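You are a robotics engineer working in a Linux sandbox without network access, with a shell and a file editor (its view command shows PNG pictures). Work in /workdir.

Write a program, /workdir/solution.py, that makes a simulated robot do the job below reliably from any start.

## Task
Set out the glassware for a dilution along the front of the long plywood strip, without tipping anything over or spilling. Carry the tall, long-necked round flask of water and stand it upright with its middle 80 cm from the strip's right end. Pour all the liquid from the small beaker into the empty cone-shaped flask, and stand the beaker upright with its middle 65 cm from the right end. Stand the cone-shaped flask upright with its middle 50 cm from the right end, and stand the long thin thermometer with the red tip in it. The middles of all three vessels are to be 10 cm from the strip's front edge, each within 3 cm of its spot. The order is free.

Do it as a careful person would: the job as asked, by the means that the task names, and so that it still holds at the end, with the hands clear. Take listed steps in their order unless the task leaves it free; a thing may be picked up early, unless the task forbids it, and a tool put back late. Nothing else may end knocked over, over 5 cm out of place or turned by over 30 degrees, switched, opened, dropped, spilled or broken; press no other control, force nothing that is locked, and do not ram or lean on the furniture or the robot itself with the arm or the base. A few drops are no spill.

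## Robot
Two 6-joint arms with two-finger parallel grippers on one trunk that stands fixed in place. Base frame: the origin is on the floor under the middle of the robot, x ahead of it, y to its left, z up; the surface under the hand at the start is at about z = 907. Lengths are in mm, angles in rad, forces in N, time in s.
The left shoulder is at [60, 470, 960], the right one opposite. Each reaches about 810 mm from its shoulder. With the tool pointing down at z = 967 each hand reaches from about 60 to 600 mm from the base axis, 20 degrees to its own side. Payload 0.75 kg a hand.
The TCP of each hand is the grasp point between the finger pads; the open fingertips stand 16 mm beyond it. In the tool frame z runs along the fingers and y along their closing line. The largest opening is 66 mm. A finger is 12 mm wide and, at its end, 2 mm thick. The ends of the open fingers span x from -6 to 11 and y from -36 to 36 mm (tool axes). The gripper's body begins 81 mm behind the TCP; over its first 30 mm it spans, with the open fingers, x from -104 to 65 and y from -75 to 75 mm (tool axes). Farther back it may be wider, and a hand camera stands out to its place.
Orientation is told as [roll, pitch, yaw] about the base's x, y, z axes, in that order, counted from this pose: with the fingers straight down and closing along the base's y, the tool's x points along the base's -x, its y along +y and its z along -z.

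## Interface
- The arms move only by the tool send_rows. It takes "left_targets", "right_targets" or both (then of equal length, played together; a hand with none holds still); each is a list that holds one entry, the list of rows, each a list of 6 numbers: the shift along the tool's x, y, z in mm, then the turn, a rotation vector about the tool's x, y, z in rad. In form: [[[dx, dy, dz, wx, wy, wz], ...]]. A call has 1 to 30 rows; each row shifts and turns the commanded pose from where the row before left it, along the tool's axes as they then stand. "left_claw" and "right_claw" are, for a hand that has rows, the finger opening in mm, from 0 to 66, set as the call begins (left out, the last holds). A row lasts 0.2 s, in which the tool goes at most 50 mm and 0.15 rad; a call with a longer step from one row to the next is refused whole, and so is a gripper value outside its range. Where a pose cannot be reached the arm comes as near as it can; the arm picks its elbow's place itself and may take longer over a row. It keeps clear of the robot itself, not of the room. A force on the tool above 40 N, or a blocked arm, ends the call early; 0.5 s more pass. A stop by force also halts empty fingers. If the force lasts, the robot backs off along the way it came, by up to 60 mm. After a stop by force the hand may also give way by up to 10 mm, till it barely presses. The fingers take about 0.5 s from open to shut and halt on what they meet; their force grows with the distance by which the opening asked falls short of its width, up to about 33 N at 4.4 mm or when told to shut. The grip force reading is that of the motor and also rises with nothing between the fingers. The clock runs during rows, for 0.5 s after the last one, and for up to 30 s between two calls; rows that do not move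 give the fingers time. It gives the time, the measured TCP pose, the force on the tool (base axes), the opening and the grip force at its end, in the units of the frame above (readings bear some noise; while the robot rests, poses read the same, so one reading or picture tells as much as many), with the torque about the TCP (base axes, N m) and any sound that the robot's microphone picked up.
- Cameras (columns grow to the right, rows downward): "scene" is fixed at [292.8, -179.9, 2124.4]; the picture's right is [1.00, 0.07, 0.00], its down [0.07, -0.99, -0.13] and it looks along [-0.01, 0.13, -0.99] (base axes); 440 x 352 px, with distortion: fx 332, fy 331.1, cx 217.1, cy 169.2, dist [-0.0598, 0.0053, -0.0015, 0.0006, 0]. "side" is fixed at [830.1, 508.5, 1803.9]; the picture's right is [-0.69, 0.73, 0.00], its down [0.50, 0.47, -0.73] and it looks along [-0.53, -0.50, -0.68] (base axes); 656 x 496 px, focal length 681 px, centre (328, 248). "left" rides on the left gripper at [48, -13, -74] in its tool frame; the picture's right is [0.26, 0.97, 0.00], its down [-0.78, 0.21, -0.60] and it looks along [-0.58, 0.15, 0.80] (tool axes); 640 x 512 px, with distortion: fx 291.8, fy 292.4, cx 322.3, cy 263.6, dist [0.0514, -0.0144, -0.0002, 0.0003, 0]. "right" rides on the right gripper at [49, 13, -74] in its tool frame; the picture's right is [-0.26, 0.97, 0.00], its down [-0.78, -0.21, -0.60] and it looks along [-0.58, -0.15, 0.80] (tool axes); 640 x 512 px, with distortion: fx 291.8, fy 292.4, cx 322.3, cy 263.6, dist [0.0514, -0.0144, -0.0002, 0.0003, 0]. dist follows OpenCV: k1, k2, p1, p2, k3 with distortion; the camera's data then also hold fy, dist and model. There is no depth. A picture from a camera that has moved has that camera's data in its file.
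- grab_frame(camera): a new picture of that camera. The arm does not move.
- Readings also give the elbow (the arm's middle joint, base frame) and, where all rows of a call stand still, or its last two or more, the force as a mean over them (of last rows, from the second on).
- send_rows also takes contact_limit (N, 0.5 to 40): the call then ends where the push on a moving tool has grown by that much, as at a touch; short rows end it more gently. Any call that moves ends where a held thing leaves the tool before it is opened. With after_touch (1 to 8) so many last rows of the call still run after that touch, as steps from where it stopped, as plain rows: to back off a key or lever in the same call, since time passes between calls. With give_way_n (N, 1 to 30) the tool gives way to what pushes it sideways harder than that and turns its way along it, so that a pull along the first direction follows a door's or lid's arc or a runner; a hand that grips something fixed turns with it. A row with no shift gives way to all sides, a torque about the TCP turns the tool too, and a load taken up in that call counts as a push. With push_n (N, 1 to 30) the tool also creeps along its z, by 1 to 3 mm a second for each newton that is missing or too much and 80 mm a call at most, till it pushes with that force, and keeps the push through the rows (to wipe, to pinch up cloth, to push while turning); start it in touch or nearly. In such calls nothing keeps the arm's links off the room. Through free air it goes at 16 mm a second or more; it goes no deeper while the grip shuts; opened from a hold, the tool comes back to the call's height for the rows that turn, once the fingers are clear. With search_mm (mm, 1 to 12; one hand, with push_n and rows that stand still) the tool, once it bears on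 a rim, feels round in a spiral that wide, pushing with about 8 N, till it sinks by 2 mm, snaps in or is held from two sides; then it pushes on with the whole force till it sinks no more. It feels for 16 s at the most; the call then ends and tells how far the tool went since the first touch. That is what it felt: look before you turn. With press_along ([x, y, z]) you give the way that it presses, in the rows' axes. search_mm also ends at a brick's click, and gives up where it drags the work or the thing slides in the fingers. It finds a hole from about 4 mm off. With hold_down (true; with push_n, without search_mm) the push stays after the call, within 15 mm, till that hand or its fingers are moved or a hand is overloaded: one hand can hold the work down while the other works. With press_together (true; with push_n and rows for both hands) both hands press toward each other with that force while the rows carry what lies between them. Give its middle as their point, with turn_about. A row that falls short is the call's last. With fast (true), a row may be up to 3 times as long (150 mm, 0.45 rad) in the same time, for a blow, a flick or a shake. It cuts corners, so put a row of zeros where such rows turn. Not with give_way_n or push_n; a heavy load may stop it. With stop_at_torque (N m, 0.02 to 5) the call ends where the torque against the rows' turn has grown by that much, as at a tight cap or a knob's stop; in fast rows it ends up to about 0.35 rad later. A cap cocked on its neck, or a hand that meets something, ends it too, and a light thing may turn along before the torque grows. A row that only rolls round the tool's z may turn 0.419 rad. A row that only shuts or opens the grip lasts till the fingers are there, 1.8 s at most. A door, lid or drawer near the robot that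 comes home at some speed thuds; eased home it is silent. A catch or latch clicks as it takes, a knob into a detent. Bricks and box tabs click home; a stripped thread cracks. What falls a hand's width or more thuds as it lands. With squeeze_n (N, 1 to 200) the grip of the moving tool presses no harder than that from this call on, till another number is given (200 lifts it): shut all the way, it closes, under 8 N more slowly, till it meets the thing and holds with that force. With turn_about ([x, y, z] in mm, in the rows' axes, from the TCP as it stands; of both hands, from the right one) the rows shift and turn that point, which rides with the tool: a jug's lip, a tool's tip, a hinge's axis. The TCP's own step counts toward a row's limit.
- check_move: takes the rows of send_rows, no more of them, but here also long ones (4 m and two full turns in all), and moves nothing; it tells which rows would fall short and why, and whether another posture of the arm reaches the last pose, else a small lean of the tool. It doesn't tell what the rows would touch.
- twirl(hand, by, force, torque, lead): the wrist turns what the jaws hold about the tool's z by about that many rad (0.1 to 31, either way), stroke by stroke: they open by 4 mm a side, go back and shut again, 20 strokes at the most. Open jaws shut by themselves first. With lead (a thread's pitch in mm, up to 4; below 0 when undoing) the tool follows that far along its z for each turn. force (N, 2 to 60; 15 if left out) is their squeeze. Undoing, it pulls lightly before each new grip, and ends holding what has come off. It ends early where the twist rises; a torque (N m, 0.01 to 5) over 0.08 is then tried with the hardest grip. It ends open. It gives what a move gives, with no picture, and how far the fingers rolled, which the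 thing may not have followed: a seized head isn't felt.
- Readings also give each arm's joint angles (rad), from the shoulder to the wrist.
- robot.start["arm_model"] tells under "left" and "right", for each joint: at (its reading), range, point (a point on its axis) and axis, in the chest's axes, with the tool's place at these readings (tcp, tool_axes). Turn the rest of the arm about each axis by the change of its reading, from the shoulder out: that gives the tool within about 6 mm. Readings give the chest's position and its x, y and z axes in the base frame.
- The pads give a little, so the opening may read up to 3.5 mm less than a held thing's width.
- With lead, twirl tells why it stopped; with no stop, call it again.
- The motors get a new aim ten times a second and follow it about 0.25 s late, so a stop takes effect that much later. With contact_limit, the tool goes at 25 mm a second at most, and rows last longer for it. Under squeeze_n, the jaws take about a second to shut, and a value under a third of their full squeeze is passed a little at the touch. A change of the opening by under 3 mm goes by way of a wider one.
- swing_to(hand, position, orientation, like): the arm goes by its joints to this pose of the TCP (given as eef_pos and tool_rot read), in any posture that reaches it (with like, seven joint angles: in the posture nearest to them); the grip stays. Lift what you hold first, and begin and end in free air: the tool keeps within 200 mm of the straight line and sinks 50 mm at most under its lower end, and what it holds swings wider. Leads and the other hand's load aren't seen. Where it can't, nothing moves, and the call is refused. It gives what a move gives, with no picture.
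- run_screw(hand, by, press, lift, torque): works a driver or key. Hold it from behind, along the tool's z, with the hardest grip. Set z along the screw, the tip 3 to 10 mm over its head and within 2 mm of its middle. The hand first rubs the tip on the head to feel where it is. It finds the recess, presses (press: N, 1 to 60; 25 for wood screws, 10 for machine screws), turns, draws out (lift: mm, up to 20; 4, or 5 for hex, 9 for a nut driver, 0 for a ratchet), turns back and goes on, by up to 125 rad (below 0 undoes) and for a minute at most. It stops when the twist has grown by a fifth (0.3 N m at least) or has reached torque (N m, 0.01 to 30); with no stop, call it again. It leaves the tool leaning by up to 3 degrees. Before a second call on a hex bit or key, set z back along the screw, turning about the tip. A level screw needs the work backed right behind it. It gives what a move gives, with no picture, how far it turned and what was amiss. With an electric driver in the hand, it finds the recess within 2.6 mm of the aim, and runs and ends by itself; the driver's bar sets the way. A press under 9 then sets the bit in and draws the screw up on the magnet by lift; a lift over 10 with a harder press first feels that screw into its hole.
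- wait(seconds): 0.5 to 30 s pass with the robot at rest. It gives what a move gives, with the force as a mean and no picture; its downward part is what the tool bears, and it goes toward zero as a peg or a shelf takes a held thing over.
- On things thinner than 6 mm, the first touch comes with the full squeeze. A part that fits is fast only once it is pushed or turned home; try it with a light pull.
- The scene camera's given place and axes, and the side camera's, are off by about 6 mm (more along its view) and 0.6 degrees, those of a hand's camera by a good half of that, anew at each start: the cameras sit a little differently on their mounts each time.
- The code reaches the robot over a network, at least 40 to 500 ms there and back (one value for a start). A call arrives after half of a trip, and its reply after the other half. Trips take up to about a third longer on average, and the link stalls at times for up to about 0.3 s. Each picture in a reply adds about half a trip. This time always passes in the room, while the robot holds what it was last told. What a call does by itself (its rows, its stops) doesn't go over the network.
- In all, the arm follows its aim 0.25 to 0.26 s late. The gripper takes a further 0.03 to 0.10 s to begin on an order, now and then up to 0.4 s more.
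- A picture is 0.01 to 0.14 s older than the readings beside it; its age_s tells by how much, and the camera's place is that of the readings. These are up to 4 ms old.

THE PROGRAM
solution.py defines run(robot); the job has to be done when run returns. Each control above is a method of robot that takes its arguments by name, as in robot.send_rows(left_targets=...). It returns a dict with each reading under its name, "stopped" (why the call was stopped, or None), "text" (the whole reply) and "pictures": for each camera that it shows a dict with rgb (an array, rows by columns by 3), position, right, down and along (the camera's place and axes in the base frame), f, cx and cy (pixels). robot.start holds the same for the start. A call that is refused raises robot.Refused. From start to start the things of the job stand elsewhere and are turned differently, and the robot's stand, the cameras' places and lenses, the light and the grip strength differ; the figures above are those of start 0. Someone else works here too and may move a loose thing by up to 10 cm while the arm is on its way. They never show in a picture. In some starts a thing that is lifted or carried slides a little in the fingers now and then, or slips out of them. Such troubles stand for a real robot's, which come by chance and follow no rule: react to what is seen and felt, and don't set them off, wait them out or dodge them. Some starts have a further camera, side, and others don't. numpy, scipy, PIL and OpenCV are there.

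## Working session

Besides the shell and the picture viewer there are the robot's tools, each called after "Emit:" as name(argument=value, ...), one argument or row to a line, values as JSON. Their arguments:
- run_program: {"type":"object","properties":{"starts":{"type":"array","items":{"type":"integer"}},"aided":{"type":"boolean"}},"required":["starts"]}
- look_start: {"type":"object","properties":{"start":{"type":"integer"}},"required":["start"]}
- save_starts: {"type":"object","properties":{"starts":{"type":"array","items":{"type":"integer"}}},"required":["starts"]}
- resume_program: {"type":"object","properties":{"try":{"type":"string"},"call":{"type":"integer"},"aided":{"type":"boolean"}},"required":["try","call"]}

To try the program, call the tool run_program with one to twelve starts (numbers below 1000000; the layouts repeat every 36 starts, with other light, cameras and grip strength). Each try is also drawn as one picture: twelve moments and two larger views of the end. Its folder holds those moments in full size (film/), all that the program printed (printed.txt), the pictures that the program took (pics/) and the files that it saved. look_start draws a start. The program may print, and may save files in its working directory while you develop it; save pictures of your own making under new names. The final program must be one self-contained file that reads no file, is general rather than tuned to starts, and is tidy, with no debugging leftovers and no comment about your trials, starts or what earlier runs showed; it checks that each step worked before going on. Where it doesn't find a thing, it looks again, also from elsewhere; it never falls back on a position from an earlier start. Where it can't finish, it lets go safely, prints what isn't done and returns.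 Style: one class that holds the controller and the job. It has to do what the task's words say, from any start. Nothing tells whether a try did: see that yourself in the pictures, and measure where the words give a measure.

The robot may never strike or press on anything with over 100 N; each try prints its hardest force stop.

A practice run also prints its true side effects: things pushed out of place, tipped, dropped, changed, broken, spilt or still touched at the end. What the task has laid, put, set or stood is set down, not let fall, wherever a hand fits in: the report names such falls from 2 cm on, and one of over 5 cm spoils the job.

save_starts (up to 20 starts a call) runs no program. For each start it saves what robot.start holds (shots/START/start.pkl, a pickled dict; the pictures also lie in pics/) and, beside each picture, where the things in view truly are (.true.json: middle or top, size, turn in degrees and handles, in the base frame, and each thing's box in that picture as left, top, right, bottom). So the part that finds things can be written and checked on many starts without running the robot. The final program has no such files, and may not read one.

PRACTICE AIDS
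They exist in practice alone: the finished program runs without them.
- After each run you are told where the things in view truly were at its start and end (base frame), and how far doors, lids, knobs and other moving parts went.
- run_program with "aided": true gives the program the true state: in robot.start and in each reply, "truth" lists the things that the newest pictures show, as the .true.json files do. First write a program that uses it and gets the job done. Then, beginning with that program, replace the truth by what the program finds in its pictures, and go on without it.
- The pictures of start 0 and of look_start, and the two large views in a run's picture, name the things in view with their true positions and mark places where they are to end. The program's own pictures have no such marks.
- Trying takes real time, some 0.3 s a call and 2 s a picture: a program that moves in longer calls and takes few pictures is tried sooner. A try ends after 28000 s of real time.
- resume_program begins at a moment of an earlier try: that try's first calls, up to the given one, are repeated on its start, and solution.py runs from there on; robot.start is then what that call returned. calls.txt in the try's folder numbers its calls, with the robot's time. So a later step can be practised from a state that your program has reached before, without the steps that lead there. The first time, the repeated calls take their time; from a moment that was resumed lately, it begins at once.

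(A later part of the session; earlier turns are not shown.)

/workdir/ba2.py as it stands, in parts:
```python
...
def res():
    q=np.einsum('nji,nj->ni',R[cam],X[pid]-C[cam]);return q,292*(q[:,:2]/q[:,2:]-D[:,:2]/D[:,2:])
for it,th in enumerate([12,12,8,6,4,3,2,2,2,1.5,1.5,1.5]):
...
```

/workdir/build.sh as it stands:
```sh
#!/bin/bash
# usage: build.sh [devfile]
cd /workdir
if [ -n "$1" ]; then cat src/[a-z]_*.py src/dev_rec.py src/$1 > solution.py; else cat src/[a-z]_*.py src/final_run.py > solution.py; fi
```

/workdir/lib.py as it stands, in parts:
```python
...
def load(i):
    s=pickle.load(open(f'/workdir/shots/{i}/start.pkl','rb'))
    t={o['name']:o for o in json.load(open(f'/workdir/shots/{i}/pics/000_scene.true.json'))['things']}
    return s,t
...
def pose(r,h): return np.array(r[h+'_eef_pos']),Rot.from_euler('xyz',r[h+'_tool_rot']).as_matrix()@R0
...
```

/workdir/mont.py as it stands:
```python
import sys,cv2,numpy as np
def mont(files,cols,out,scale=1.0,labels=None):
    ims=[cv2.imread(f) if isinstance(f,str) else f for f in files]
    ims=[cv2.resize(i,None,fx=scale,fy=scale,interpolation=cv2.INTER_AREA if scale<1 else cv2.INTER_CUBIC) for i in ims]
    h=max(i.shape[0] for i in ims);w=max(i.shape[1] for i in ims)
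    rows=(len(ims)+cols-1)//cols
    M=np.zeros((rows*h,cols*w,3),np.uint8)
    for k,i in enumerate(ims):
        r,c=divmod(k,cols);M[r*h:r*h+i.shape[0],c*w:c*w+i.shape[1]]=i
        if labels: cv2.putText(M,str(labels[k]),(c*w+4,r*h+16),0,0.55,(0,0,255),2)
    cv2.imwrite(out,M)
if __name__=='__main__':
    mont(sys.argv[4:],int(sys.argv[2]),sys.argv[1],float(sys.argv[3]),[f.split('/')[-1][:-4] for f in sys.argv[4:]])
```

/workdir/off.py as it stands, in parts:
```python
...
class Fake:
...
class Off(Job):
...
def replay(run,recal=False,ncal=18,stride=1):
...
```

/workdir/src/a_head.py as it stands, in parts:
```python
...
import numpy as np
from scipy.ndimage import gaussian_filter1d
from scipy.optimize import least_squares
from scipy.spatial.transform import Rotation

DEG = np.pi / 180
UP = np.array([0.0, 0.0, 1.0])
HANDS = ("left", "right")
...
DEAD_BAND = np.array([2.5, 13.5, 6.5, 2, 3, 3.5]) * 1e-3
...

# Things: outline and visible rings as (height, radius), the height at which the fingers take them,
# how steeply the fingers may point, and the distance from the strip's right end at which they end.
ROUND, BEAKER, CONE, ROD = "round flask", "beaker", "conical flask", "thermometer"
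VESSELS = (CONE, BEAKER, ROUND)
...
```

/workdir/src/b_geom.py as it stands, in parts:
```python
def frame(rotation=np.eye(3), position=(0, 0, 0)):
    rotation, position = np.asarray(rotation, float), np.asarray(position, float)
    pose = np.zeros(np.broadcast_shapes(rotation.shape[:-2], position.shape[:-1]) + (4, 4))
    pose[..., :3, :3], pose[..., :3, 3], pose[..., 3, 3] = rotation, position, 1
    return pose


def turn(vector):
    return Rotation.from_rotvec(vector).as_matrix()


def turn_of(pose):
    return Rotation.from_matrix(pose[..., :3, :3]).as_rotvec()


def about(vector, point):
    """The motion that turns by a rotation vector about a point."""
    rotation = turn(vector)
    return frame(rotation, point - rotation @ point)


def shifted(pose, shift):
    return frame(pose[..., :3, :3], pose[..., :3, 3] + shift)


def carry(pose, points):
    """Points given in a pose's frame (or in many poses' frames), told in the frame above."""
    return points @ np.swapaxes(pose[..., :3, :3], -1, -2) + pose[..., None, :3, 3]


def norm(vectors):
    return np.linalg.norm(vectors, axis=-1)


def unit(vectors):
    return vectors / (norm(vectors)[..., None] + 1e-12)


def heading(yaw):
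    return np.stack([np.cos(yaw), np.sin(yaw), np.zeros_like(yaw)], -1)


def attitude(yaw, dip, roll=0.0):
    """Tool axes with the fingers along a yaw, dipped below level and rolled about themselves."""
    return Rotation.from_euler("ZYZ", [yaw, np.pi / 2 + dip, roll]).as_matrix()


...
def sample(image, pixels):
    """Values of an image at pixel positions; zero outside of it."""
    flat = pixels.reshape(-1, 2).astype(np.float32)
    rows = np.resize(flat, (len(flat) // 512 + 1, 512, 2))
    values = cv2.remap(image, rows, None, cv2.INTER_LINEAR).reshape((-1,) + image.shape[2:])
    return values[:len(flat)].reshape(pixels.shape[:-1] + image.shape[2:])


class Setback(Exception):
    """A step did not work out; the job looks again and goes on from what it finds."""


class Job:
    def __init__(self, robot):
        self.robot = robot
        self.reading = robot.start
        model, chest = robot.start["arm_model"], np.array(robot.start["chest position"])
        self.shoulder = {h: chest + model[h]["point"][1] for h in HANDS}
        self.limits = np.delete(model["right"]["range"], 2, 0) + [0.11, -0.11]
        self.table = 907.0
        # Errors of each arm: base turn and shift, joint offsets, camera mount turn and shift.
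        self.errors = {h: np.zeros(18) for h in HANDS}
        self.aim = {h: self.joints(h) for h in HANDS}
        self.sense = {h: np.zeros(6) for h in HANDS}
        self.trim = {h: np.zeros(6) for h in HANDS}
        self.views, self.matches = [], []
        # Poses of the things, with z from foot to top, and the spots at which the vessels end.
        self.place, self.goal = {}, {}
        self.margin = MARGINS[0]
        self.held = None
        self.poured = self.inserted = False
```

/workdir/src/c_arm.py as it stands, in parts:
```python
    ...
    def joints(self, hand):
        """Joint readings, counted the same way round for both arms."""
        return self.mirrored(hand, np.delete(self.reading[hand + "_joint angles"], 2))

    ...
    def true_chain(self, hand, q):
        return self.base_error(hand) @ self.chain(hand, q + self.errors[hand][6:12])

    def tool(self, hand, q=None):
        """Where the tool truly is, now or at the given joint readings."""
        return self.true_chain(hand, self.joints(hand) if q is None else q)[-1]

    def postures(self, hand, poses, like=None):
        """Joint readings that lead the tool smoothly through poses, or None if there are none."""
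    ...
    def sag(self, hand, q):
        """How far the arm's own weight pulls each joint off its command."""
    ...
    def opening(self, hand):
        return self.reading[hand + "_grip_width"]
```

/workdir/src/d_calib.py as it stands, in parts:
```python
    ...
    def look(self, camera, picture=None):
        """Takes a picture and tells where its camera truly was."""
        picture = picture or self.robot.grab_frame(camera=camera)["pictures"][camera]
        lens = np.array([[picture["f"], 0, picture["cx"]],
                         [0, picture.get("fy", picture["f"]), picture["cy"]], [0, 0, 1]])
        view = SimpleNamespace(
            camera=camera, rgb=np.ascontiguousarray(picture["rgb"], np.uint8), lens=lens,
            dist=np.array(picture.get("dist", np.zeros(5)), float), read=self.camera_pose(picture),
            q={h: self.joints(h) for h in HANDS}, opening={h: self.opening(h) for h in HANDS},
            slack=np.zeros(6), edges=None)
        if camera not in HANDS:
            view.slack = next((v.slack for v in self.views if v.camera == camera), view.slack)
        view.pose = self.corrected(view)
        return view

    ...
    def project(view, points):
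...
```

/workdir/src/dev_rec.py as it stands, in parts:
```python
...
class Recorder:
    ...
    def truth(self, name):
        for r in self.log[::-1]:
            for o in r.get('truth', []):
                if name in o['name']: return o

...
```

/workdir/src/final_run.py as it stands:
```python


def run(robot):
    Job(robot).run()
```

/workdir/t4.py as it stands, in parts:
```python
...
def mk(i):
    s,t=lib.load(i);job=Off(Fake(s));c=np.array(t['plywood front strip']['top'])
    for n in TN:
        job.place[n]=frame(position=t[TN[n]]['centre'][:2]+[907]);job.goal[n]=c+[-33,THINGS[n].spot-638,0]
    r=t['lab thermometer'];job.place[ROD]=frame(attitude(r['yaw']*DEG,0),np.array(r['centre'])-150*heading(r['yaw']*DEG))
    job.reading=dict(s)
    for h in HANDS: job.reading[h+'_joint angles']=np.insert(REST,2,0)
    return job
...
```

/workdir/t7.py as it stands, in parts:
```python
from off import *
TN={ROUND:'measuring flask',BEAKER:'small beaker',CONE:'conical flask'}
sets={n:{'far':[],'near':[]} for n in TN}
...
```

View /workdir/tmp/m1.png

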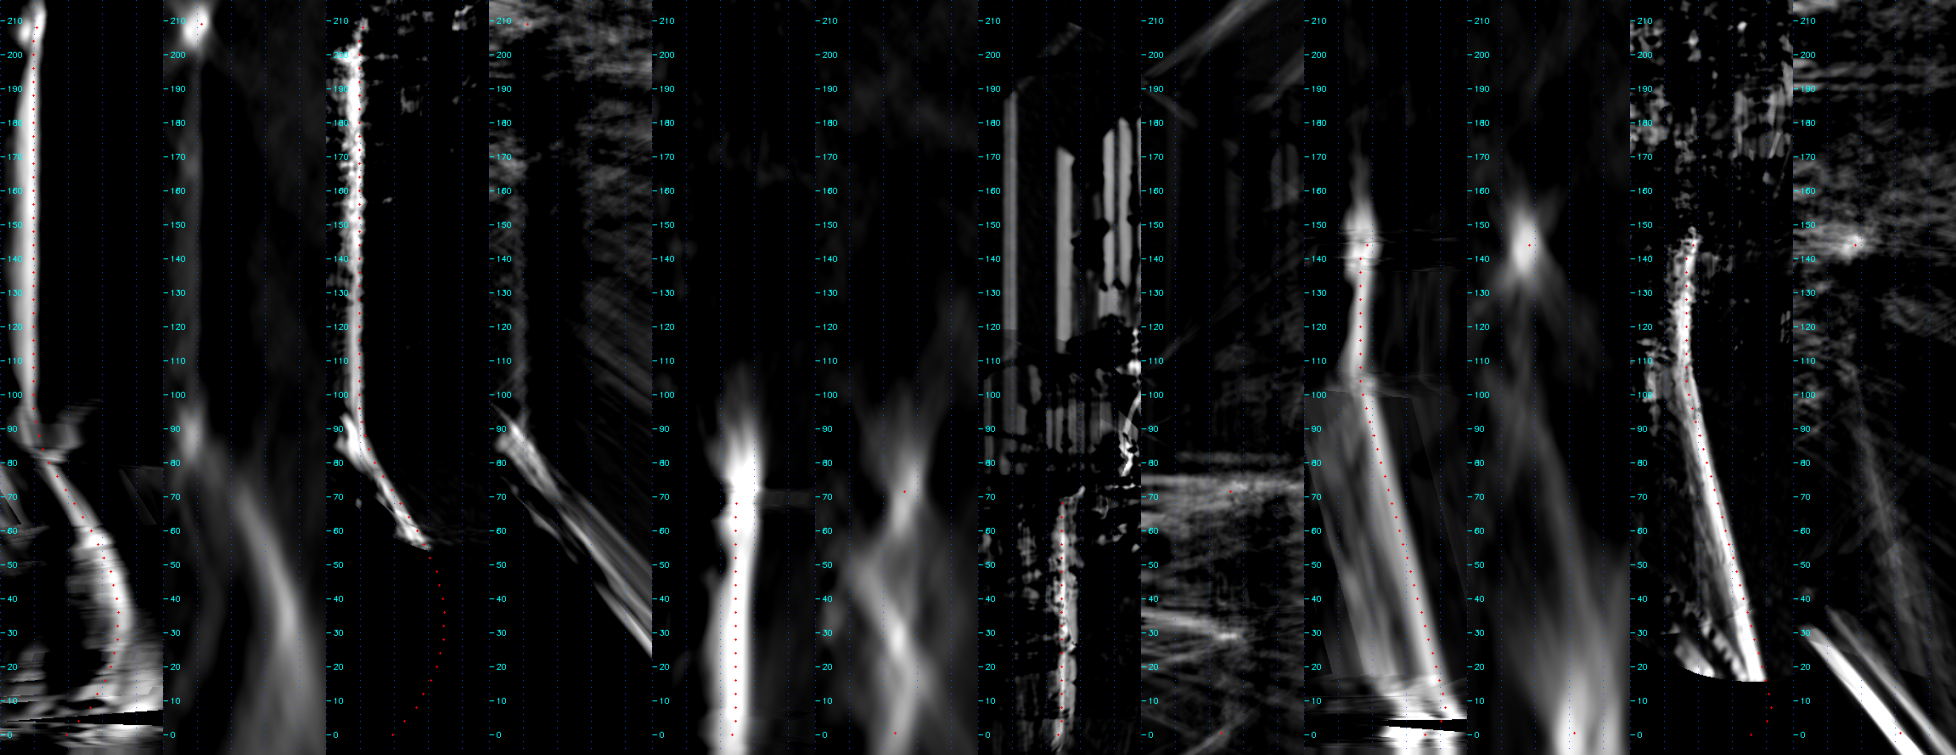

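```bash
cd /workdir && python3 - <<'E'
s=open('src/a_head.py').read()
s=s.replace("from scipy.ndimage import gaussian_filter1d\nfrom scipy.optimize import least_squares\n","")
i=s.index('# Things: outline')
s=s[:i]+'''# Things. outline and rings: (height, radius). inset: how far inside the outline the glass shows its
# edge. grip, width: where the fingers take it, and what they then read. dips: how steeply they may
# point, in degrees. spot: its distance from the strip's right end when the job is done.
ROUND, BEAKER, CONE, ROD = "round flask", "beaker", "conical flask", "thermometer"
VESSELS = (CONE, BEAKER, ROUND)
THINGS = {
    CONE: SimpleNamespace(
        outline=np.array([(0, 36), (3, 40.5), (8, 42), (14, 41), (103, 17), (140, 17), (145, 19.5)]),
        rings=((144, 17.5), (0.5, 30.7)), inset=1.3, grip=122.0, width=34.0,
        dips=(45, 55, 35, 10), spot=500.0),
    BEAKER: SimpleNamespace(
        outline=np.array([(0, 24.5), (4, 25.3), (67, 25.3), (72, 27.3)]),
        rings=((72, 26.8), (0.5, 24.3)), inset=0.1, grip=38.0, width=49.0,
        dips=(35, 30, 45), spot=650.0),
    ROUND: SimpleNamespace(
        outline=np.array([(0, 20), (8, 28), (18, 33.5), (28, 36), (38, 36), (48, 33), (58, 28.5),
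                          (70, 21), (82, 13.5), (95, 10.3), (205, 10.3), (210, 12)]),
        rings=((208.5, 10.3), (33, 35.5)), inset=1.7, grip=172.0, width=21.0,
        dips=(45, 55, 35, 20), spot=800.0),
    ROD: SimpleNamespace(outline=np.array([(0, 3.7), (300, 3.7)]), rings=(), inset=1.0, grip=200.0,
                         width=9.5),
}
FROM_FRONT = 100.0
# Along the thermometer: the middle of the red tip and of the yellow collar.
RED_TIP, COLLAR = 7.5, 280.0

# Boxes around the gripper's rail and cameras, the wrist and the forearm: the frame of the arm that
# each rides on, and two corners.
ARM_BOXES = ((6, (-32, -76, -140), (32, 76, -75)), (6, (-106, -31, -140), (66, 31, -60)),
             (6, (-45, -45, -225), (45, 45, -140)), (2, (-35, -35, 0), (35, 35, 300)))
# Sections of a finger: place along the tool's z, half width, thickness.
FINGER = np.array([(16, 6.5, 3), (0, 11, 11), (-12, 14, 17), (-24, 17, 23), (-36, 21, 30),
                   (-48, 24, 36), (-75, 26, 40)])
MARGINS = (30.0, 18.0, 8.0)
LIFT, HOVER = 18.0, 260.0

# Pouring: the beaker's tilt, and its lip's place past the middle of the flask's mouth and over it.
POUR = np.array([(0, -45, 22), (30, -23, 24), (48, -4, 25), (60, 1, 19), (75, 1, 14), (90, 1, 10),
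                 (115, 2, 9)]) * [DEG, 1, 1]
'''
open('src/a_head.py','w').write(s)
s=open('src/d_calib.py').read().replace("slack=np.zeros(6), edges=None)","slack=np.zeros(6), edges=None, depth=None)")
open('src/d_calib.py','w').write(s)
s=open('src/b_geom.py').read().replace('''class Setback''','''def grid(*axes):
    return np.stack(np.meshgrid(*axes, indexing="ij"), -1)


def blurred(image, sigma):
    return cv2.GaussianBlur(image, (0, 0), max(sigma, 0.3))


class Setback''')
open('src/b_geom.py','w').write(s)
E
cat > src/e_see.py <<'E'

    # ------------------------------------------------------------------ seeing glass

    def depth(self, view):
        """For each pixel, how far one sees before an arm is in the way."""
        if view.depth is None:
            hulls = []
            for hand in HANDS:
                frames = np.linalg.inv(view.pose) @ self.true_chain(hand, view.q[hand])
                finger = np.array([(x, view.opening[hand] / 2 + y, z + 1) for z, half, thick in FINGER
                                   for x in (-half, half) for y in (-1, thick)])
                hulls += [carry(frames[6], finger * [1, side, 1]) for side in (-1, 1)]
                hulls += [carry(frames[k], grid(*zip(low, high)).reshape(-1, 3))
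                          for k, low, high in ARM_BOXES if hand != view.camera]
            view.depth = np.full(view.rgb.shape[:2], 1e4, np.float32)
            for hull in sorted(hulls, key=lambda points: -norm(points).mean()):
                if hull[:, 2].max() > 20:
                    pixels = (hull[:, :2] / np.maximum(hull[:, 2:], 5) * np.diag(view.lens)[:2]
                              + view.lens[:2, 2])
                    cv2.fillConvexPoly(view.depth, cv2.convexHull(pixels.astype(np.int32)),
                                       norm(hull).mean())
        return view.depth

    def in_sight(self, view, points, pixels):
        return sample(self.depth(view), pixels.round()) > norm(points - view.pose[:3, 3])

    def edges(self, view):
        """For each pixel, which way an edge runs there (as a doubled angle) and how plainly."""
        if view.edges is None:
            image = blurred(view.rgb.astype(np.float32), 0.8)
            dx, dy = (cv2.Sobel(image, -1, *order, scale=1 / 8) for order in ((1, 0), (0, 1)))
            parts = blurred(np.dstack([(dx * dx - dy * dy).mean(2), (2 * dx * dy).mean(2),
                                       (dx * dx + dy * dy).mean(2)]), 0.9)
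            power = parts[..., 2:]
            view.edges = parts[..., :2] / (power + 9) * (1 - 4 / (np.sqrt(power) + 10))
        return view.edges

    @staticmethod
    def hues(view):
        """For each pixel, how red and how yellow it is."""
        return -np.diff(np.log(view.rgb.astype(np.float32) + 25), axis=2)

    def spots(self, view, size):
        """How much redder and yellower than their surroundings spots of a size in pixels are."""
        return blurred(self.hues(view), size / 4) - blurred(self.hues(view), size)

    def contour(self, view, name, poses):
        """Points of a thing's outline and rings at some poses, their tangents, and which there are."""
        thing, top = THINGS[name], self.height(name)
        heights = np.linspace(3, top - 6, int(8 + top / 12))
        radii = self.radius(name, heights) - thing.inset
        slopes = (self.radius(name, heights + 2) - self.radius(name, heights - 2)) / 4
        eye = np.einsum("nji,nj->ni", poses[:, :3, :3], view.pose[:3, 3] - poses[:, :3, 3])
        graze = (radii - slopes * (heights - eye[:, 2:])) / (norm(eye[:, :2])[:, None] + 1e-6)
        facing, half = np.arctan2(eye[:, 1:2], eye[:, :1]), np.arccos(np.clip(graze, -1, 1))
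        points, tangents, shown = [], [], []
        for side in (-1, 1):
            out = heading(facing + side * half)
            points.append(radii[:, None] * out + heights[:, None] * UP)
            tangents.append(unit(np.cross(out - slopes[:, None] * UP, points[-1] - eye[:, None])))
            shown.append(np.abs(graze) < 1)
        for height, radius in thing.rings:
            out = heading(facing + np.linspace(0, 2 * np.pi, 20, endpoint=False))
            points.append(radius * out + height * UP)
            tangents.append(np.cross(UP, out))
            shown.append(np.ones(out.shape[:2]))
        return (carry(poses, np.concatenate(points, 1)),
                np.concatenate(tangents, 1) @ np.swapaxes(poses[:, :3, :3], 1, 2),
                np.concatenate(shown, 1))

    def support(self, views, name, poses, step):
        """How well some views bear out a thing at each pose (0 to 0.7), and how much of it they see."""
        total, seen = np.zeros(len(poses)), np.zeros(len(poses))
        middles = poses[:, :3, 3] + self.height(name) / 2 * poses[:, :3, 2]
        for view in views:
            scale = view.lens[0, 0] / norm(middles - view.pose[:3, 3])
            edges = blurred(self.edges(view), 0.3 * step * np.median(scale))
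            for part in np.array_split(np.arange(len(poses)), len(poses) // 500 + 1):
                points, tangents, shown = self.contour(view, name, poses[part])
                pixels = self.project(view, points)
                x, y = np.moveaxis(unit(self.project(view, points + tangents) - pixels), -1, 0)
                a, b = np.moveaxis(sample(edges, pixels), -1, 0)
                weight = shown * self.in_sight(view, points, pixels) * np.minimum(scale[part, None], 1)
                total[part] += (weight * (a * (y * y - x * x) - 2 * b * x * y)).mean(1)
                seen[part] += weight.mean(1)
            if name == ROD:
                points = carry(poses, np.outer((RED_TIP, COLLAR), UP))
                pixels = self.project(view, points)
                colours = sample(self.spots(view, np.hypot(9, step) * np.median(scale)), pixels)
                weight = self.in_sight(view, points, pixels) * np.minimum(scale[:, None], 1)
                total += (weight * 0.7 * np.tanh(np.einsum("nkk->nk", colours) / 0.2)).mean(1)
                seen += weight.mean(1)
        return total / (seen + 0.05 + 0.04 * len(views)), seen

    def fit(self, views, name, pose, reach, step, plane=None):
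        """The best borne out pose of a thing near a given one, and its support.

        The thing slides in the xy of a plane (the table, if none is given) and turns about its z.
        reach gives the extent of each; a turn counts by how far it moves the thing's ends.
        """
        lever = self.height(name) / 2
        plane = frame(position=pose[:3, 3] + lever * pose[:3, 2]) if plane is None else plane
        counts, best = np.array(reach) // step, np.zeros(3)
        while True:
            moves = best + step * grid(*(np.arange(-n, n + 1) for n in counts)).reshape(-1, 3)
            poses = (plane @ frame(turn(moves * UP / lever), moves * [1, 1, 0])
                     @ np.linalg.inv(plane) @ pose)
            scores, _ = self.support(views, name, poses, step)
            best = moves[scores.argmax()]
            if step < 0.7:
                return poses[scores.argmax()], scores.max()
            counts, step = 3 * np.sign(reach), step / 2.5

    def from_above(self, views, points, values):
        """The mean, over the views that see them, of what a function of a view gives at points."""
        total, seen = 0, 0
        for view in views:
            pixels = self.project(view, points)
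            weight = self.in_sight(view, points, pixels) / norm(points - view.pose[:3, 3])
            total, seen = total + weight * sample(values(view), pixels), seen + weight
        return (total / (seen + 1e-4)).astype(np.float32)

    # ------------------------------------------------------------------ finding things

    @staticmethod
    def woodness(view):
        _, green, blue = np.moveaxis(view.rgb.astype(np.float32), -1, 0)
        return np.clip(green - blue, 0, green / 5) + green / 8

    def find_strip(self, views):
        """Finds the strip's front edge and right end, and from them the vessels' spots."""
        xs, ys = np.arange(100, 800, 4.0), np.arange(-1000, 1000, 4.0)
        wood = blurred(self.from_above(views, grid(xs, ys, self.table)[:, :, 0], self.woodness), 1)

        def contrast(points, inward):
            inside, outside = (sample(wood, ((points + d * inward)[..., 1::-1] - (ys[0], xs[0])) / 4)
                               for d in (5, -5))
            return np.clip(inside - outside, -40, 60).mean(-1)

        x, yaw = grid(np.arange(150, 480.0), np.arange(-12, 12, 0.2) * DEG).reshape(-1, 2).T
        back, left = heading(yaw)[:, None], heading(yaw + np.pi / 2)[:, None]
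        front = contrast(x[:, None, None] * back + np.arange(-350, 550, 20)[:, None] * left, back)
        x, back, left = x[front.argmax()], back[front.argmax(), 0], left[front.argmax(), 0]
        y = np.arange(-900, -200.0)
        end = contrast(y[:, None, None] * left + (x + np.arange(15, 240, 8))[:, None] * back, left)
        if min(front.max(), end.max()) < 10:
            raise Setback("the strip's edges are not to be seen")
        self.strip = frame(np.c_[back, left, UP], x * back + y[end.argmax()] * left + self.table * UP)
        self.goal = {name: (self.strip @ [FROM_FRONT, THINGS[name].spot, 0, 1])[:3] for name in VESSELS}

    def bench(self, step):
        """Points all over the strip and a little beyond it."""
        points = grid(np.arange(-70, 400, step), np.arange(-50, 1250, step), 0.0)[:, :, 0]
        return carry(self.strip, points)

    def find_vessel(self, views, name):
        spots = self.bench(7.0)[11:].reshape(-1, 3)
        scores, _ = self.support(views, name, frame(position=spots), 7.0)
        found = []
        for _ in range(3):
            found.append(self.fit(views, name, frame(position=spots[scores.argmax()]), (9, 9, 0), 3))
            scores[norm(spots - spots[scores.argmax()]) < 30] = -1
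        return max(found, key=lambda option: option[1])

    def find_rod(self, views):
        """Tries the thermometer in all directions from each of the reddest spots on the strip."""
        points = self.bench(3.0) + 4.5 * UP
        red = self.from_above(views, points, lambda view: self.spots(view, 8)[..., 0])
        peaks = np.where(red >= cv2.dilate(red, np.ones((9, 9))), red, -1).ravel()
        tips = points.reshape(-1, 1, 3)[np.argsort(-peaks)[:12]]
        axes = np.array([attitude(yaw, 0) for yaw in np.arange(0, 360, 1.2) * DEG])
        poses = frame(axes, tips - RED_TIP * axes[:, :, 2]).reshape(-1, 4, 4)
        scores, _ = self.support(views, ROD, poses, 5.0)
        return self.fit(views, ROD, poses[scores.argmax()], (6, 6, 6), 2)
E
python3 - <<'E'
s=open('/workdir/src/b_geom.py').read().replace("        self.place, self.goal = {}, {}\n","        self.place, self.goal = {}, {}\n        self.strip = None\n")
open('/workdir/src/b_geom.py','w').write(s)
E
./build.sh; cat > t1.py <<'E'
from off import *
import time
TN={ROUND:'measuring flask',BEAKER:'small beaker',CONE:'conical flask',ROD:'lab thermometer'}
for run in sys.argv[1:]:
  job,V,L=replay('runs/'+run);TT=V[0].truth
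  for vs in ([v for v in V[:18] if v.camera!='side'],V[12:14]+V[:1],V[:1]):
    t=time.time();job.find_strip(vs);print(run,len(vs),'strip',job.strip[:3,3]-TT['plywood front strip']['top'],turn_of(job.strip)/DEG,'%.1fs'%(time.time()-t))
    for n in TN:
        t=time.time();p,s=job.find_rod(vs) if n==ROD else job.find_vessel(vs,n)
        print('   ',n,p[:3,3]+p[:3,2]*job.height(n)/2-TT[TN[n]]['centre'],'%.2f %.1fs'%(s,time.time()-t),(round(np.arctan2(p[1,2],p[0,2])/DEG,1),TT[TN[n]]['yaw']) if n==ROD else '')
E
python3 t1.py 007_start0 004_start3
```

```text
007_start0 17 strip [-130.99 -640.17    0.04] [0.  0.  0.2] 0.4s
    round flask [-3.36 -0.5   0.04] 0.38 4.9s 
    beaker [-1.37  0.66 -0.96] 0.44 3.4s 
    conical flask [-0.23 -0.22  0.54] 0.55 3.9s 
    thermometer [-0.    0.53 -0.46] 0.46 2.6s (np.float64(87.4), 87.0)
007_start0 3 strip [-130.99 -640.17    0.04] [0.  0.  0.2] 0.2s
    round flask [-3.84 -1.46  0.04] 0.47 0.7s 
    beaker [-0.89  0.66 -0.96] 0.50 0.6s 
    conical flask [-0.95 -1.9   0.54] 0.50 0.7s 
    thermometer [135.18 724.79  -0.46] 0.44 0.4s (np.float64(90.0), 87.0)
007_start0 1 strip [-132.16 -592.17    0.04] [0.  0.  0.2] 0.2s
    round flask [-3.88 -0.06  0.04] 0.33 0.3s 
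    beaker [-1.29  0.38 -0.96] 0.46 0.2s 
    conical flask [-4.22 -1.23  0.54] 0.32 0.2s 
    thermometer [136.25 886.35  -0.46] 0.50 0.1s (np.float64(91.0), 87.0)
004_start3 17 strip [-131.   -637.99   -1.78] [0.  0.  0.2] 0.3s
    round flask [-0.69  1.18 -1.78] 0.28 4.8s 
    beaker [-0.7   3.2  -2.78] 0.32 3.3s 
    conical flask [ 0.37  1.76 -1.28] 0.52 3.6s 
    thermometer [-0.94  3.49 -2.28] 0.56 2.7s (np.float64(134.5), 134.0)
004_start3 3 strip [-134.   -636.     -1.78] [ 0.  0. -0.] 0.2s
    round flask [-1.52  2.2  -1.78] 0.26 0.8s 
    beaker [-3.52  2.28 -2.78] 0.37 0.6s 
    conical flask [ 0.68  1.8  -1.28] 0.50 0.7s 
    thermometer [-1.02  4.29 -2.28] 0.53 0.5s (np.float64(134.2), 134.0)
004_start3 1 strip [-134.   -638.     -1.78] [ 0.  0. -0.] 0.1s
    round flask [  86.   -628.48   -1.78] 0.33 0.2s 
    beaker [-3.52  2.2  -2.78] 0.42 0.2s 
    conical flask [110.52 674.44  -1.28] 0.32 0.2s 
    thermometer [171.78 677.75  -2.28] 0.47 0.1s (np.float64(89.7), 134.0)
```

```bash
cd /workdir && python3 - <<'E'
s=open('src/e_see.py').read()
a=s.index("    @staticmethod\n    def hues");b=s.index("    def contour")
s=s[:a]+'''    @staticmethod
    def spots(view, size):
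        """How much redder and yellower than all around them spots of a size in pixels are."""
        hues = -np.diff(np.log(blurred(view.rgb.astype(np.float32), 0.8) + 40), axis=2)
        around = np.ones((2 * int(size) + 3,) * 2, np.uint8)
        return cv2.morphologyEx(hues, cv2.MORPH_TOPHAT, around)

'''+s[b:]
s=s.replace('''                colours = sample(self.spots(view, np.hypot(9, step) * np.median(scale)), pixels)
''','''                size = 8 * np.median(scale)
                colours = sample(blurred(self.spots(view, size), size * (0.25 + step / 40)), pixels)
''').replace('np.tanh(np.einsum("nkk->nk", colours) / 0.2)','np.tanh(np.einsum("nkk->nk", colours) / 0.17 - 0.15)').replace("self.spots(view, 8)[..., 0]","blurred(self.spots(view, 7)[..., 0], 1.5)")
open('src/e_see.py','w').write(s)
E
./build.sh; sed -i 's/for n in TN:/for n in (TN if os.environ.get("ALL") else [ROD]):/' t1.py; python3 t1.py 007_start0 004_start3
cat > t8.py <<'E'
from off import *
TN={ROUND:'measuring flask',BEAKER:'small beaker',CONE:'conical flask',ROD:'lab thermometer'}
job,V,L=replay('runs/007_start0');B={v.call:v for v in V};TT=V[0].truth
job.find_strip(V[:18]);rod=job.find_rod(V[:18])[0]
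for n,calls in ((CONE,(31,34,38)),(BEAKER,(58,61)),(ROUND,(110,112,116)),(ROD,(135,138,144))):
    P=rod if n==ROD else frame(position=TT[TN[n]]['centre'][:2]+[job.table])
    for c in calls:
        p,s=job.fit([B[c]],n,P,(8,8,6*(n==ROD)),2);w,sw=job.fit([B[c]],n,P,(110,110,0),5)
        off=shifted(P,70*heading(np.arange(8)*np.pi/4));so=[job.fit([B[c]],n,o,(8,8,6*(n==ROD)),2)[1] for o in off]
        print(n,c,(p-P)[:2,3],'%.2f seen %.2f'%(s,job.support([B[c]],n,p[None],1)[1][0]),'wide',(w-P)[:2,3],'%.2f'%sw,np.array(so))
# in hand
for n,h,c0,sets,reach in ((BEAKER,'left',63,((63,),(66,),(69,),(69,70),(70,),(72,),(72,73),(94,),(94,95),(98,)),(12,12,12)),(ROD,'right',146,((148,),(153,),(152,),(152,153),(156,157)),(40,8,70))):
    P=rod if n==ROD else frame(position=TT[TN[n]]['centre'][:2]+[job.table])
    hold=np.linalg.inv(job.tool(h,B[c0].q[h]))@P
    ax=unit(hold[:3,2]*[1,0,1]);hold=frame(np.c_[np.cross([0,1,0],ax),[0,1,0],ax],hold[:3,3]*[1,0,1])
    for cs in sets:
        T=job.tool(h,B[cs[0]].q[h]);plane=T@frame(turn([np.pi/2,0,0]))
        p,s=job.fit([B[c] for c in cs],n,T@hold,reach,3,plane);H=np.linalg.inv(T)@p
        print(n,cs,'%.2f'%s,'at0 %.2f'%job.support([B[c] for c in cs],n,(T@hold)[None],1)[0][0],'foot',(H-hold)[:3,3],'top',((H-hold)@[0,0,job.height(n),1])[:3],'vs truth',(p@[0,0,job.height(n)/2,1])[:3]-B[cs[0]].truth[TN[n]]['centre'])
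E
python3 t8.py
```

```text
007_start0 17 strip [-130.99 -640.17    0.04] [0.  0.  0.2] 0.4s
    thermometer [-0.    0.61 -0.46] 0.47 2.5s (np.float64(87.4), 87.0)
007_start0 3 strip [-130.99 -640.17    0.04] [0.  0.  0.2] 0.2s
    thermometer [-0.32 -0.11 -0.46] 0.40 0.3s (np.float64(87.4), 87.0)
007_start0 1 strip [-132.16 -592.17    0.04] [0.  0.  0.2] 0.1s
    thermometer [223.4  651.01  -0.46] 0.38 0.1s (np.float64(-94.7), 87.0)
004_start3 17 strip [-131.   -637.99   -1.78] [0.  0.  0.2] 0.3s
    thermometer [-1.1   3.81 -2.28] 0.57 2.4s (np.float64(134.4), 134.0)
004_start3 3 strip [-134.   -636.     -1.78] [ 0.  0. -0.] 0.1s
    thermometer [-1.5   4.93 -2.28] 0.53 0.3s (np.float64(134.1), 134.0)
004_start3 1 strip [-134.   -638.     -1.78] [ 0.  0. -0.] 0.1s
    thermometer [250.29 442.1   -2.28] 0.40 0.1s (np.float64(-88.4), 134.0)
conical flask 31 [-2.32 -2.32] 0.53 seen 0.36 wide [-2.32 -2.32] 0.53 [0.13 0.16 0.08 0.02 0.   0.   0.19 0.08]
conical flask 34 [-0.8   1.52] 0.52 seen 0.72 wide [-0.8   1.52] 0.52 [0.06 0.18 0.12 0.11 0.08 0.11 0.18 0.04]
conical flask 38 [0.32 0.8 ] 0.45 seen 0.60 wide [0.32 0.8 ] 0.45 [-0.02  0.23  0.13  0.07  0.07  0.14  0.11  0.05]
beaker 58 [-0.8 -3.2] 0.47 seen 1.00 wide [-0.8 -3. ] 0.47 [0.18 0.05 0.11 0.18 0.13 0.2  0.1  0.23]
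beaker 61 [-2.  2.] 0.28 seen 1.00 wide [-2.  2.] 0.28 [0.17 0.04 0.21 0.14 0.05 0.18 0.07 0.11]
round flask 110 [ 2.32 -1.52] 0.45 seen 0.50 wide [ 2.32 -1.52] 0.45 [ 0.12 -0.02  0.02  0.11  0.09  0.16  0.01  0.21]
round flask 112 [-0.96 -0.48] 0.44 seen 0.61 wide [-0.96 -0.48] 0.44 [ 0.03 -0.03 -0.03  0.1   0.22  0.15 -0.06  0.17]
round flask 116 [ 2.24 -2.  ] 0.34 seen 0.60 wide [ 2.24 -2.  ] 0.34 [ 0.12 -0.09  0.1   0.    0.09  0.04 -0.02  0.1 ]
thermometer 135 [0.   0.32] 0.55 seen 1.00 wide [0.   0.32] 0.55 [0.01 0.04 0.23 0.02 0.01 0.01 0.21 0.  ]
thermometer 138 [-0.24  0.19] 0.50 seen 1.05 wide [0.8  0.64] 0.50 [0.05 0.03 0.19 0.02 0.05 0.08 0.19 0.06]
thermometer 144 [0.08 6.35] 0.45 seen 1.05 wide [0.88 6.2 ] 0.44 [0.04 0.02 0.21 0.03 0.05 0.04 0.17 0.05]
beaker (63,) 0.29 at0 0.17 foot [-1.59  0.   -0.8 ] top [-2.    0.   -0.21] vs truth [-0.4   0.59  0.8 ]
beaker (66,) 0.36 at0 0.22 foot [ 1.4   0.   -3.62] top [-3.23  0.    3.95] vs truth [-1.19 -0.91  1.35]
beaker (69,) 0.34 at0 0.26 foot [-0.92 -0.   -0.43] top [-1.47 -0.    0.36] vs truth [-0.75 -0.86  1.07]
beaker (69, 70) 0.34 at0 0.29 foot [-0.92 -0.   -0.43] top [-1.47 -0.    0.36] vs truth [-0.75 -0.86  1.07]
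beaker (70,) 0.31 at0 0.30 foot [-0.3  -0.   -1.12] top [-1.12 -0.    0.06] vs truth [-0.89 -0.19 -0.04]
beaker (72,) 0.41 at0 0.27 foot [-0.78  0.   -2.83] top [-2.77  0.    0.17] vs truth [-1.7  -0.91  1.11]
beaker (72, 73) 0.42 at0 0.33 foot [-0.57  0.   -2.51] top [-2.04  0.   -0.32] vs truth [-1.62 -0.45  1.  ]
beaker (94,) 0.39 at0 0.31 foot [ 0.21 -0.   -2.12] top [-0.2  -0.   -1.53] vs truth [-1.01  0.05  0.42]
beaker (94, 95) 0.36 at0 0.30 foot [ 0.28 -0.   -2.11] top [-0.27 -0.   -1.32] vs truth [-1.   -0.04  0.36]
beaker (98,) 0.39 at0 0.18 foot [2.16 0.   0.53] top [ 2.86  0.   -0.45] vs truth [-1.14 -1.43  1.81]
thermometer (148,) 0.39 at0 0.22 foot [18.08  0.   -5.08] top [18.1   0.   -2.68] vs truth [ -1.49 -17.66   2.83]
thermometer (153,) 0.54 at0 0.49 foot [-31.03   0.   -12.33] top [-30.18   0.     9.73] vs truth [-0.89 -2.44 32.59]
thermometer (152,) 0.64 at0 0.61 foot [ -1.42   0.   -10.36] top [-1.25  0.   -0.76] vs truth [ 2.39 -5.11  3.31]
thermometer (152, 153) 0.64 at0 0.61 foot [-1.09  0.   -7.92] top [-0.97  0.   -0.  ] vs truth [ 1.31 -3.92  3.01]
thermometer (156, 157) 0.64 at0 0.63 foot [ 0.51  0.   -1.24] top [ 0.52  0.   -0.28] vs truth [-0.59 -1.11  1.63]
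```

```bash
cd /workdir && cat > servo2.py <<'E'
from off import *
D=[]
for run in sys.argv[1:]:
    run,_,k0=run.partition(':');L=pickle.load(open('runs/'+run+'/log.pkl','rb'));job=Off(Fake(L[0]))
    for h in HANDS:
        job.reading=L[0];T=job.tool(h);q=job.joints(h);last=q;sense=np.zeros(6)
        for k,r in enumerate(L[1:],1):
            if r['call'][0]!='send_rows' or h+'_targets' not in r['call'][1]: continue
            if r['stopped']: break
            P=[]
            for row in r['call'][1][h+'_targets'][0]: T=T@frame(turn(row[3:]),row[:3]);P.append(T)
            job.limits=np.array([[-9,9]]*6);Q=job.postures(h,np.array(P),q)
            if Q is None: continue
            for d in np.diff(np.vstack([q,Q]),axis=0): sense=np.clip(sense+d/(DEAD_BAND*1.4),-1,1)
            q=Q[-1];job.reading=r
            if k>int(k0 or 0) and job.tool(h)[2,3]>990: D.append((job.joints(h)-q,sense,job.sag(h,q[None])[0],np.full(6,h=='left')))
D=np.array(D);print(D.shape)
for j in range(6):
    e,s,g,l=D[:,:,j].T;m=abs(s)>.999
    for A in (np.c_[s,g,1+0*s],np.c_[s,g,1+0*s,s*abs(g)]):
        c=np.linalg.lstsq(A[m],e[m],rcond=None)[0];print(j,m.sum(),c*[1e3,1,1e3,1][:len(c)],'rms %.1f'%(1e3*(A@c-e)[m].std()),'sag range',1e3*g.min().round(3),1e3*g.max().round(3))
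E
python3 servo2.py 007_start0 008_start0:66 009_start0:66
```

```text
(101, 4, 6)
0 86 [-1.37  0.   -2.08] rms 6.3 sag range 0.0 0.0
0 86 [-1.37  0.   -2.08  0.  ] rms 6.3 sag range 0.0 0.0
1 87 [-17.02   1.04  -2.44] rms 4.3 sag range 3.0 28.0
1 87 [-10.09   1.08  -2.    -0.41] rms 3.2 sag range 3.0 28.0
2 90 [ -9.02   4.34 -26.19] rms 5.1 sag range 5.0 7.0
2 90 [ -4.62   4.28 -25.75  -0.69] rms 5.0 sag range 5.0 7.0
3 89 [-2.65  0.93  3.15] rms 13.9 sag range -9.0 10.0
3 89 [-4.65  1.08  3.39  0.71] rms 13.8 sag range -9.0 10.0
4 91 [-4.5   0.28  1.41] rms 3.9 sag range -2.0 5.0
4 91 [-3.82  0.3   1.2  -0.24] rms 3.9 sag range -2.0 5.0
5 89 [-0.78  0.    0.34] rms 9.2 sag range 0.0 0.0
5 89 [-0.78  0.    0.34  0.  ] rms 9.2 sag range 0.0 0.0
```

```bash
cd /workdir && cat > servo2.py <<'E'
from off import *
from scipy.optimize import least_squares
D={h:[] for h in HANDS}
for run in sys.argv[1:]:
    run,_,k0=run.partition(':');L=pickle.load(open('runs/'+run+'/log.pkl','rb'));job=Off(Fake(L[0]));job.limits=np.array([[-9,9]]*6);T0={}
    for h in HANDS:
        job.reading=L[0];T=T0[h]=job.tool(h);q=job.joints(h);sense=np.zeros(6)
        for k,r in enumerate(L[1:],1):
            if r['call'][0]!='send_rows' or h+'_targets' not in r['call'][1]: continue
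            if r['stopped']: break
            P=[]
            for row in r['call'][1][h+'_targets'][0]: T=T@frame(turn(row[3:]),row[:3]);P.append(T)
            Q=job.postures(h,np.array(P),q)
            if Q is None: continue
            for d in np.diff(np.vstack([q,Q]),axis=0): sense=np.clip(sense+d/(DEAD_BAND*1.7),-1,1)
            q=Q[-1];job.reading=r
            if k>int(k0 or 0) and job.tool(h)[2,3]>990: D[h].append((T,job.joints(h),sense,job.sag(h,q[None])[0]))
D={h:[np.array(x) for x in zip(*D[h])] for h in HANDS}
def res(x):
    R=[]
    for h,o in zip(HANDS,x[:12].reshape(2,6)):
        T,m,s,g=D[h];T=shifted(about(o[:3]/1e3,T0[h][:3,3]),o[3:])@T
        Q=np.array([job.postures(h,t,q)[0] for t,q in zip(T,m)])
        R.append(((m-Q)*1e3+s*(x[12:18]+x[18:24]*abs(g)*1e3)-x[24:30]*g*1e3)*(abs(s)>.999))
    return np.vstack(R)
r=least_squares(lambda x:np.r_[res(x).ravel(),x[18:24],x[24:]-1],np.zeros(30),loss='soft_l1',f_scale=2,diff_step=None)
print(r.x.reshape(5,6),res(r.x).std(0));print([(T0[h][:3,3],L[0][h+'_tool_rot'],L[0][h+'_eef_pos']) for h in HANDS])
E
python3 servo2.py 007_start0 008_start0:66 009_start0:66
```

```text
[[  1.48 -11.94   0.04  -0.59  -0.44   1.94]
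 [  0.39  -9.7   -2.68  -0.83   0.21   2.78]
 [  2.17   9.73   5.11   2.18   2.01   1.28]
 [  0.     0.44   0.57  -0.02   0.53   0.  ]
 [  1.     1.09   0.91   0.97   0.95   1.  ]] [2.47 2.74 3.71 3.77 3.21 4.76]
[(array([ 300.03,  470.38, 1158.39]), [0.0, 0.005, -0.002], [300.1, 470.4, 1158.0]), (array([ 300.03, -469.72, 1158.39]), [0.002, 0.007, -0.003], [300.6, -469.6, 1158.1])]
```

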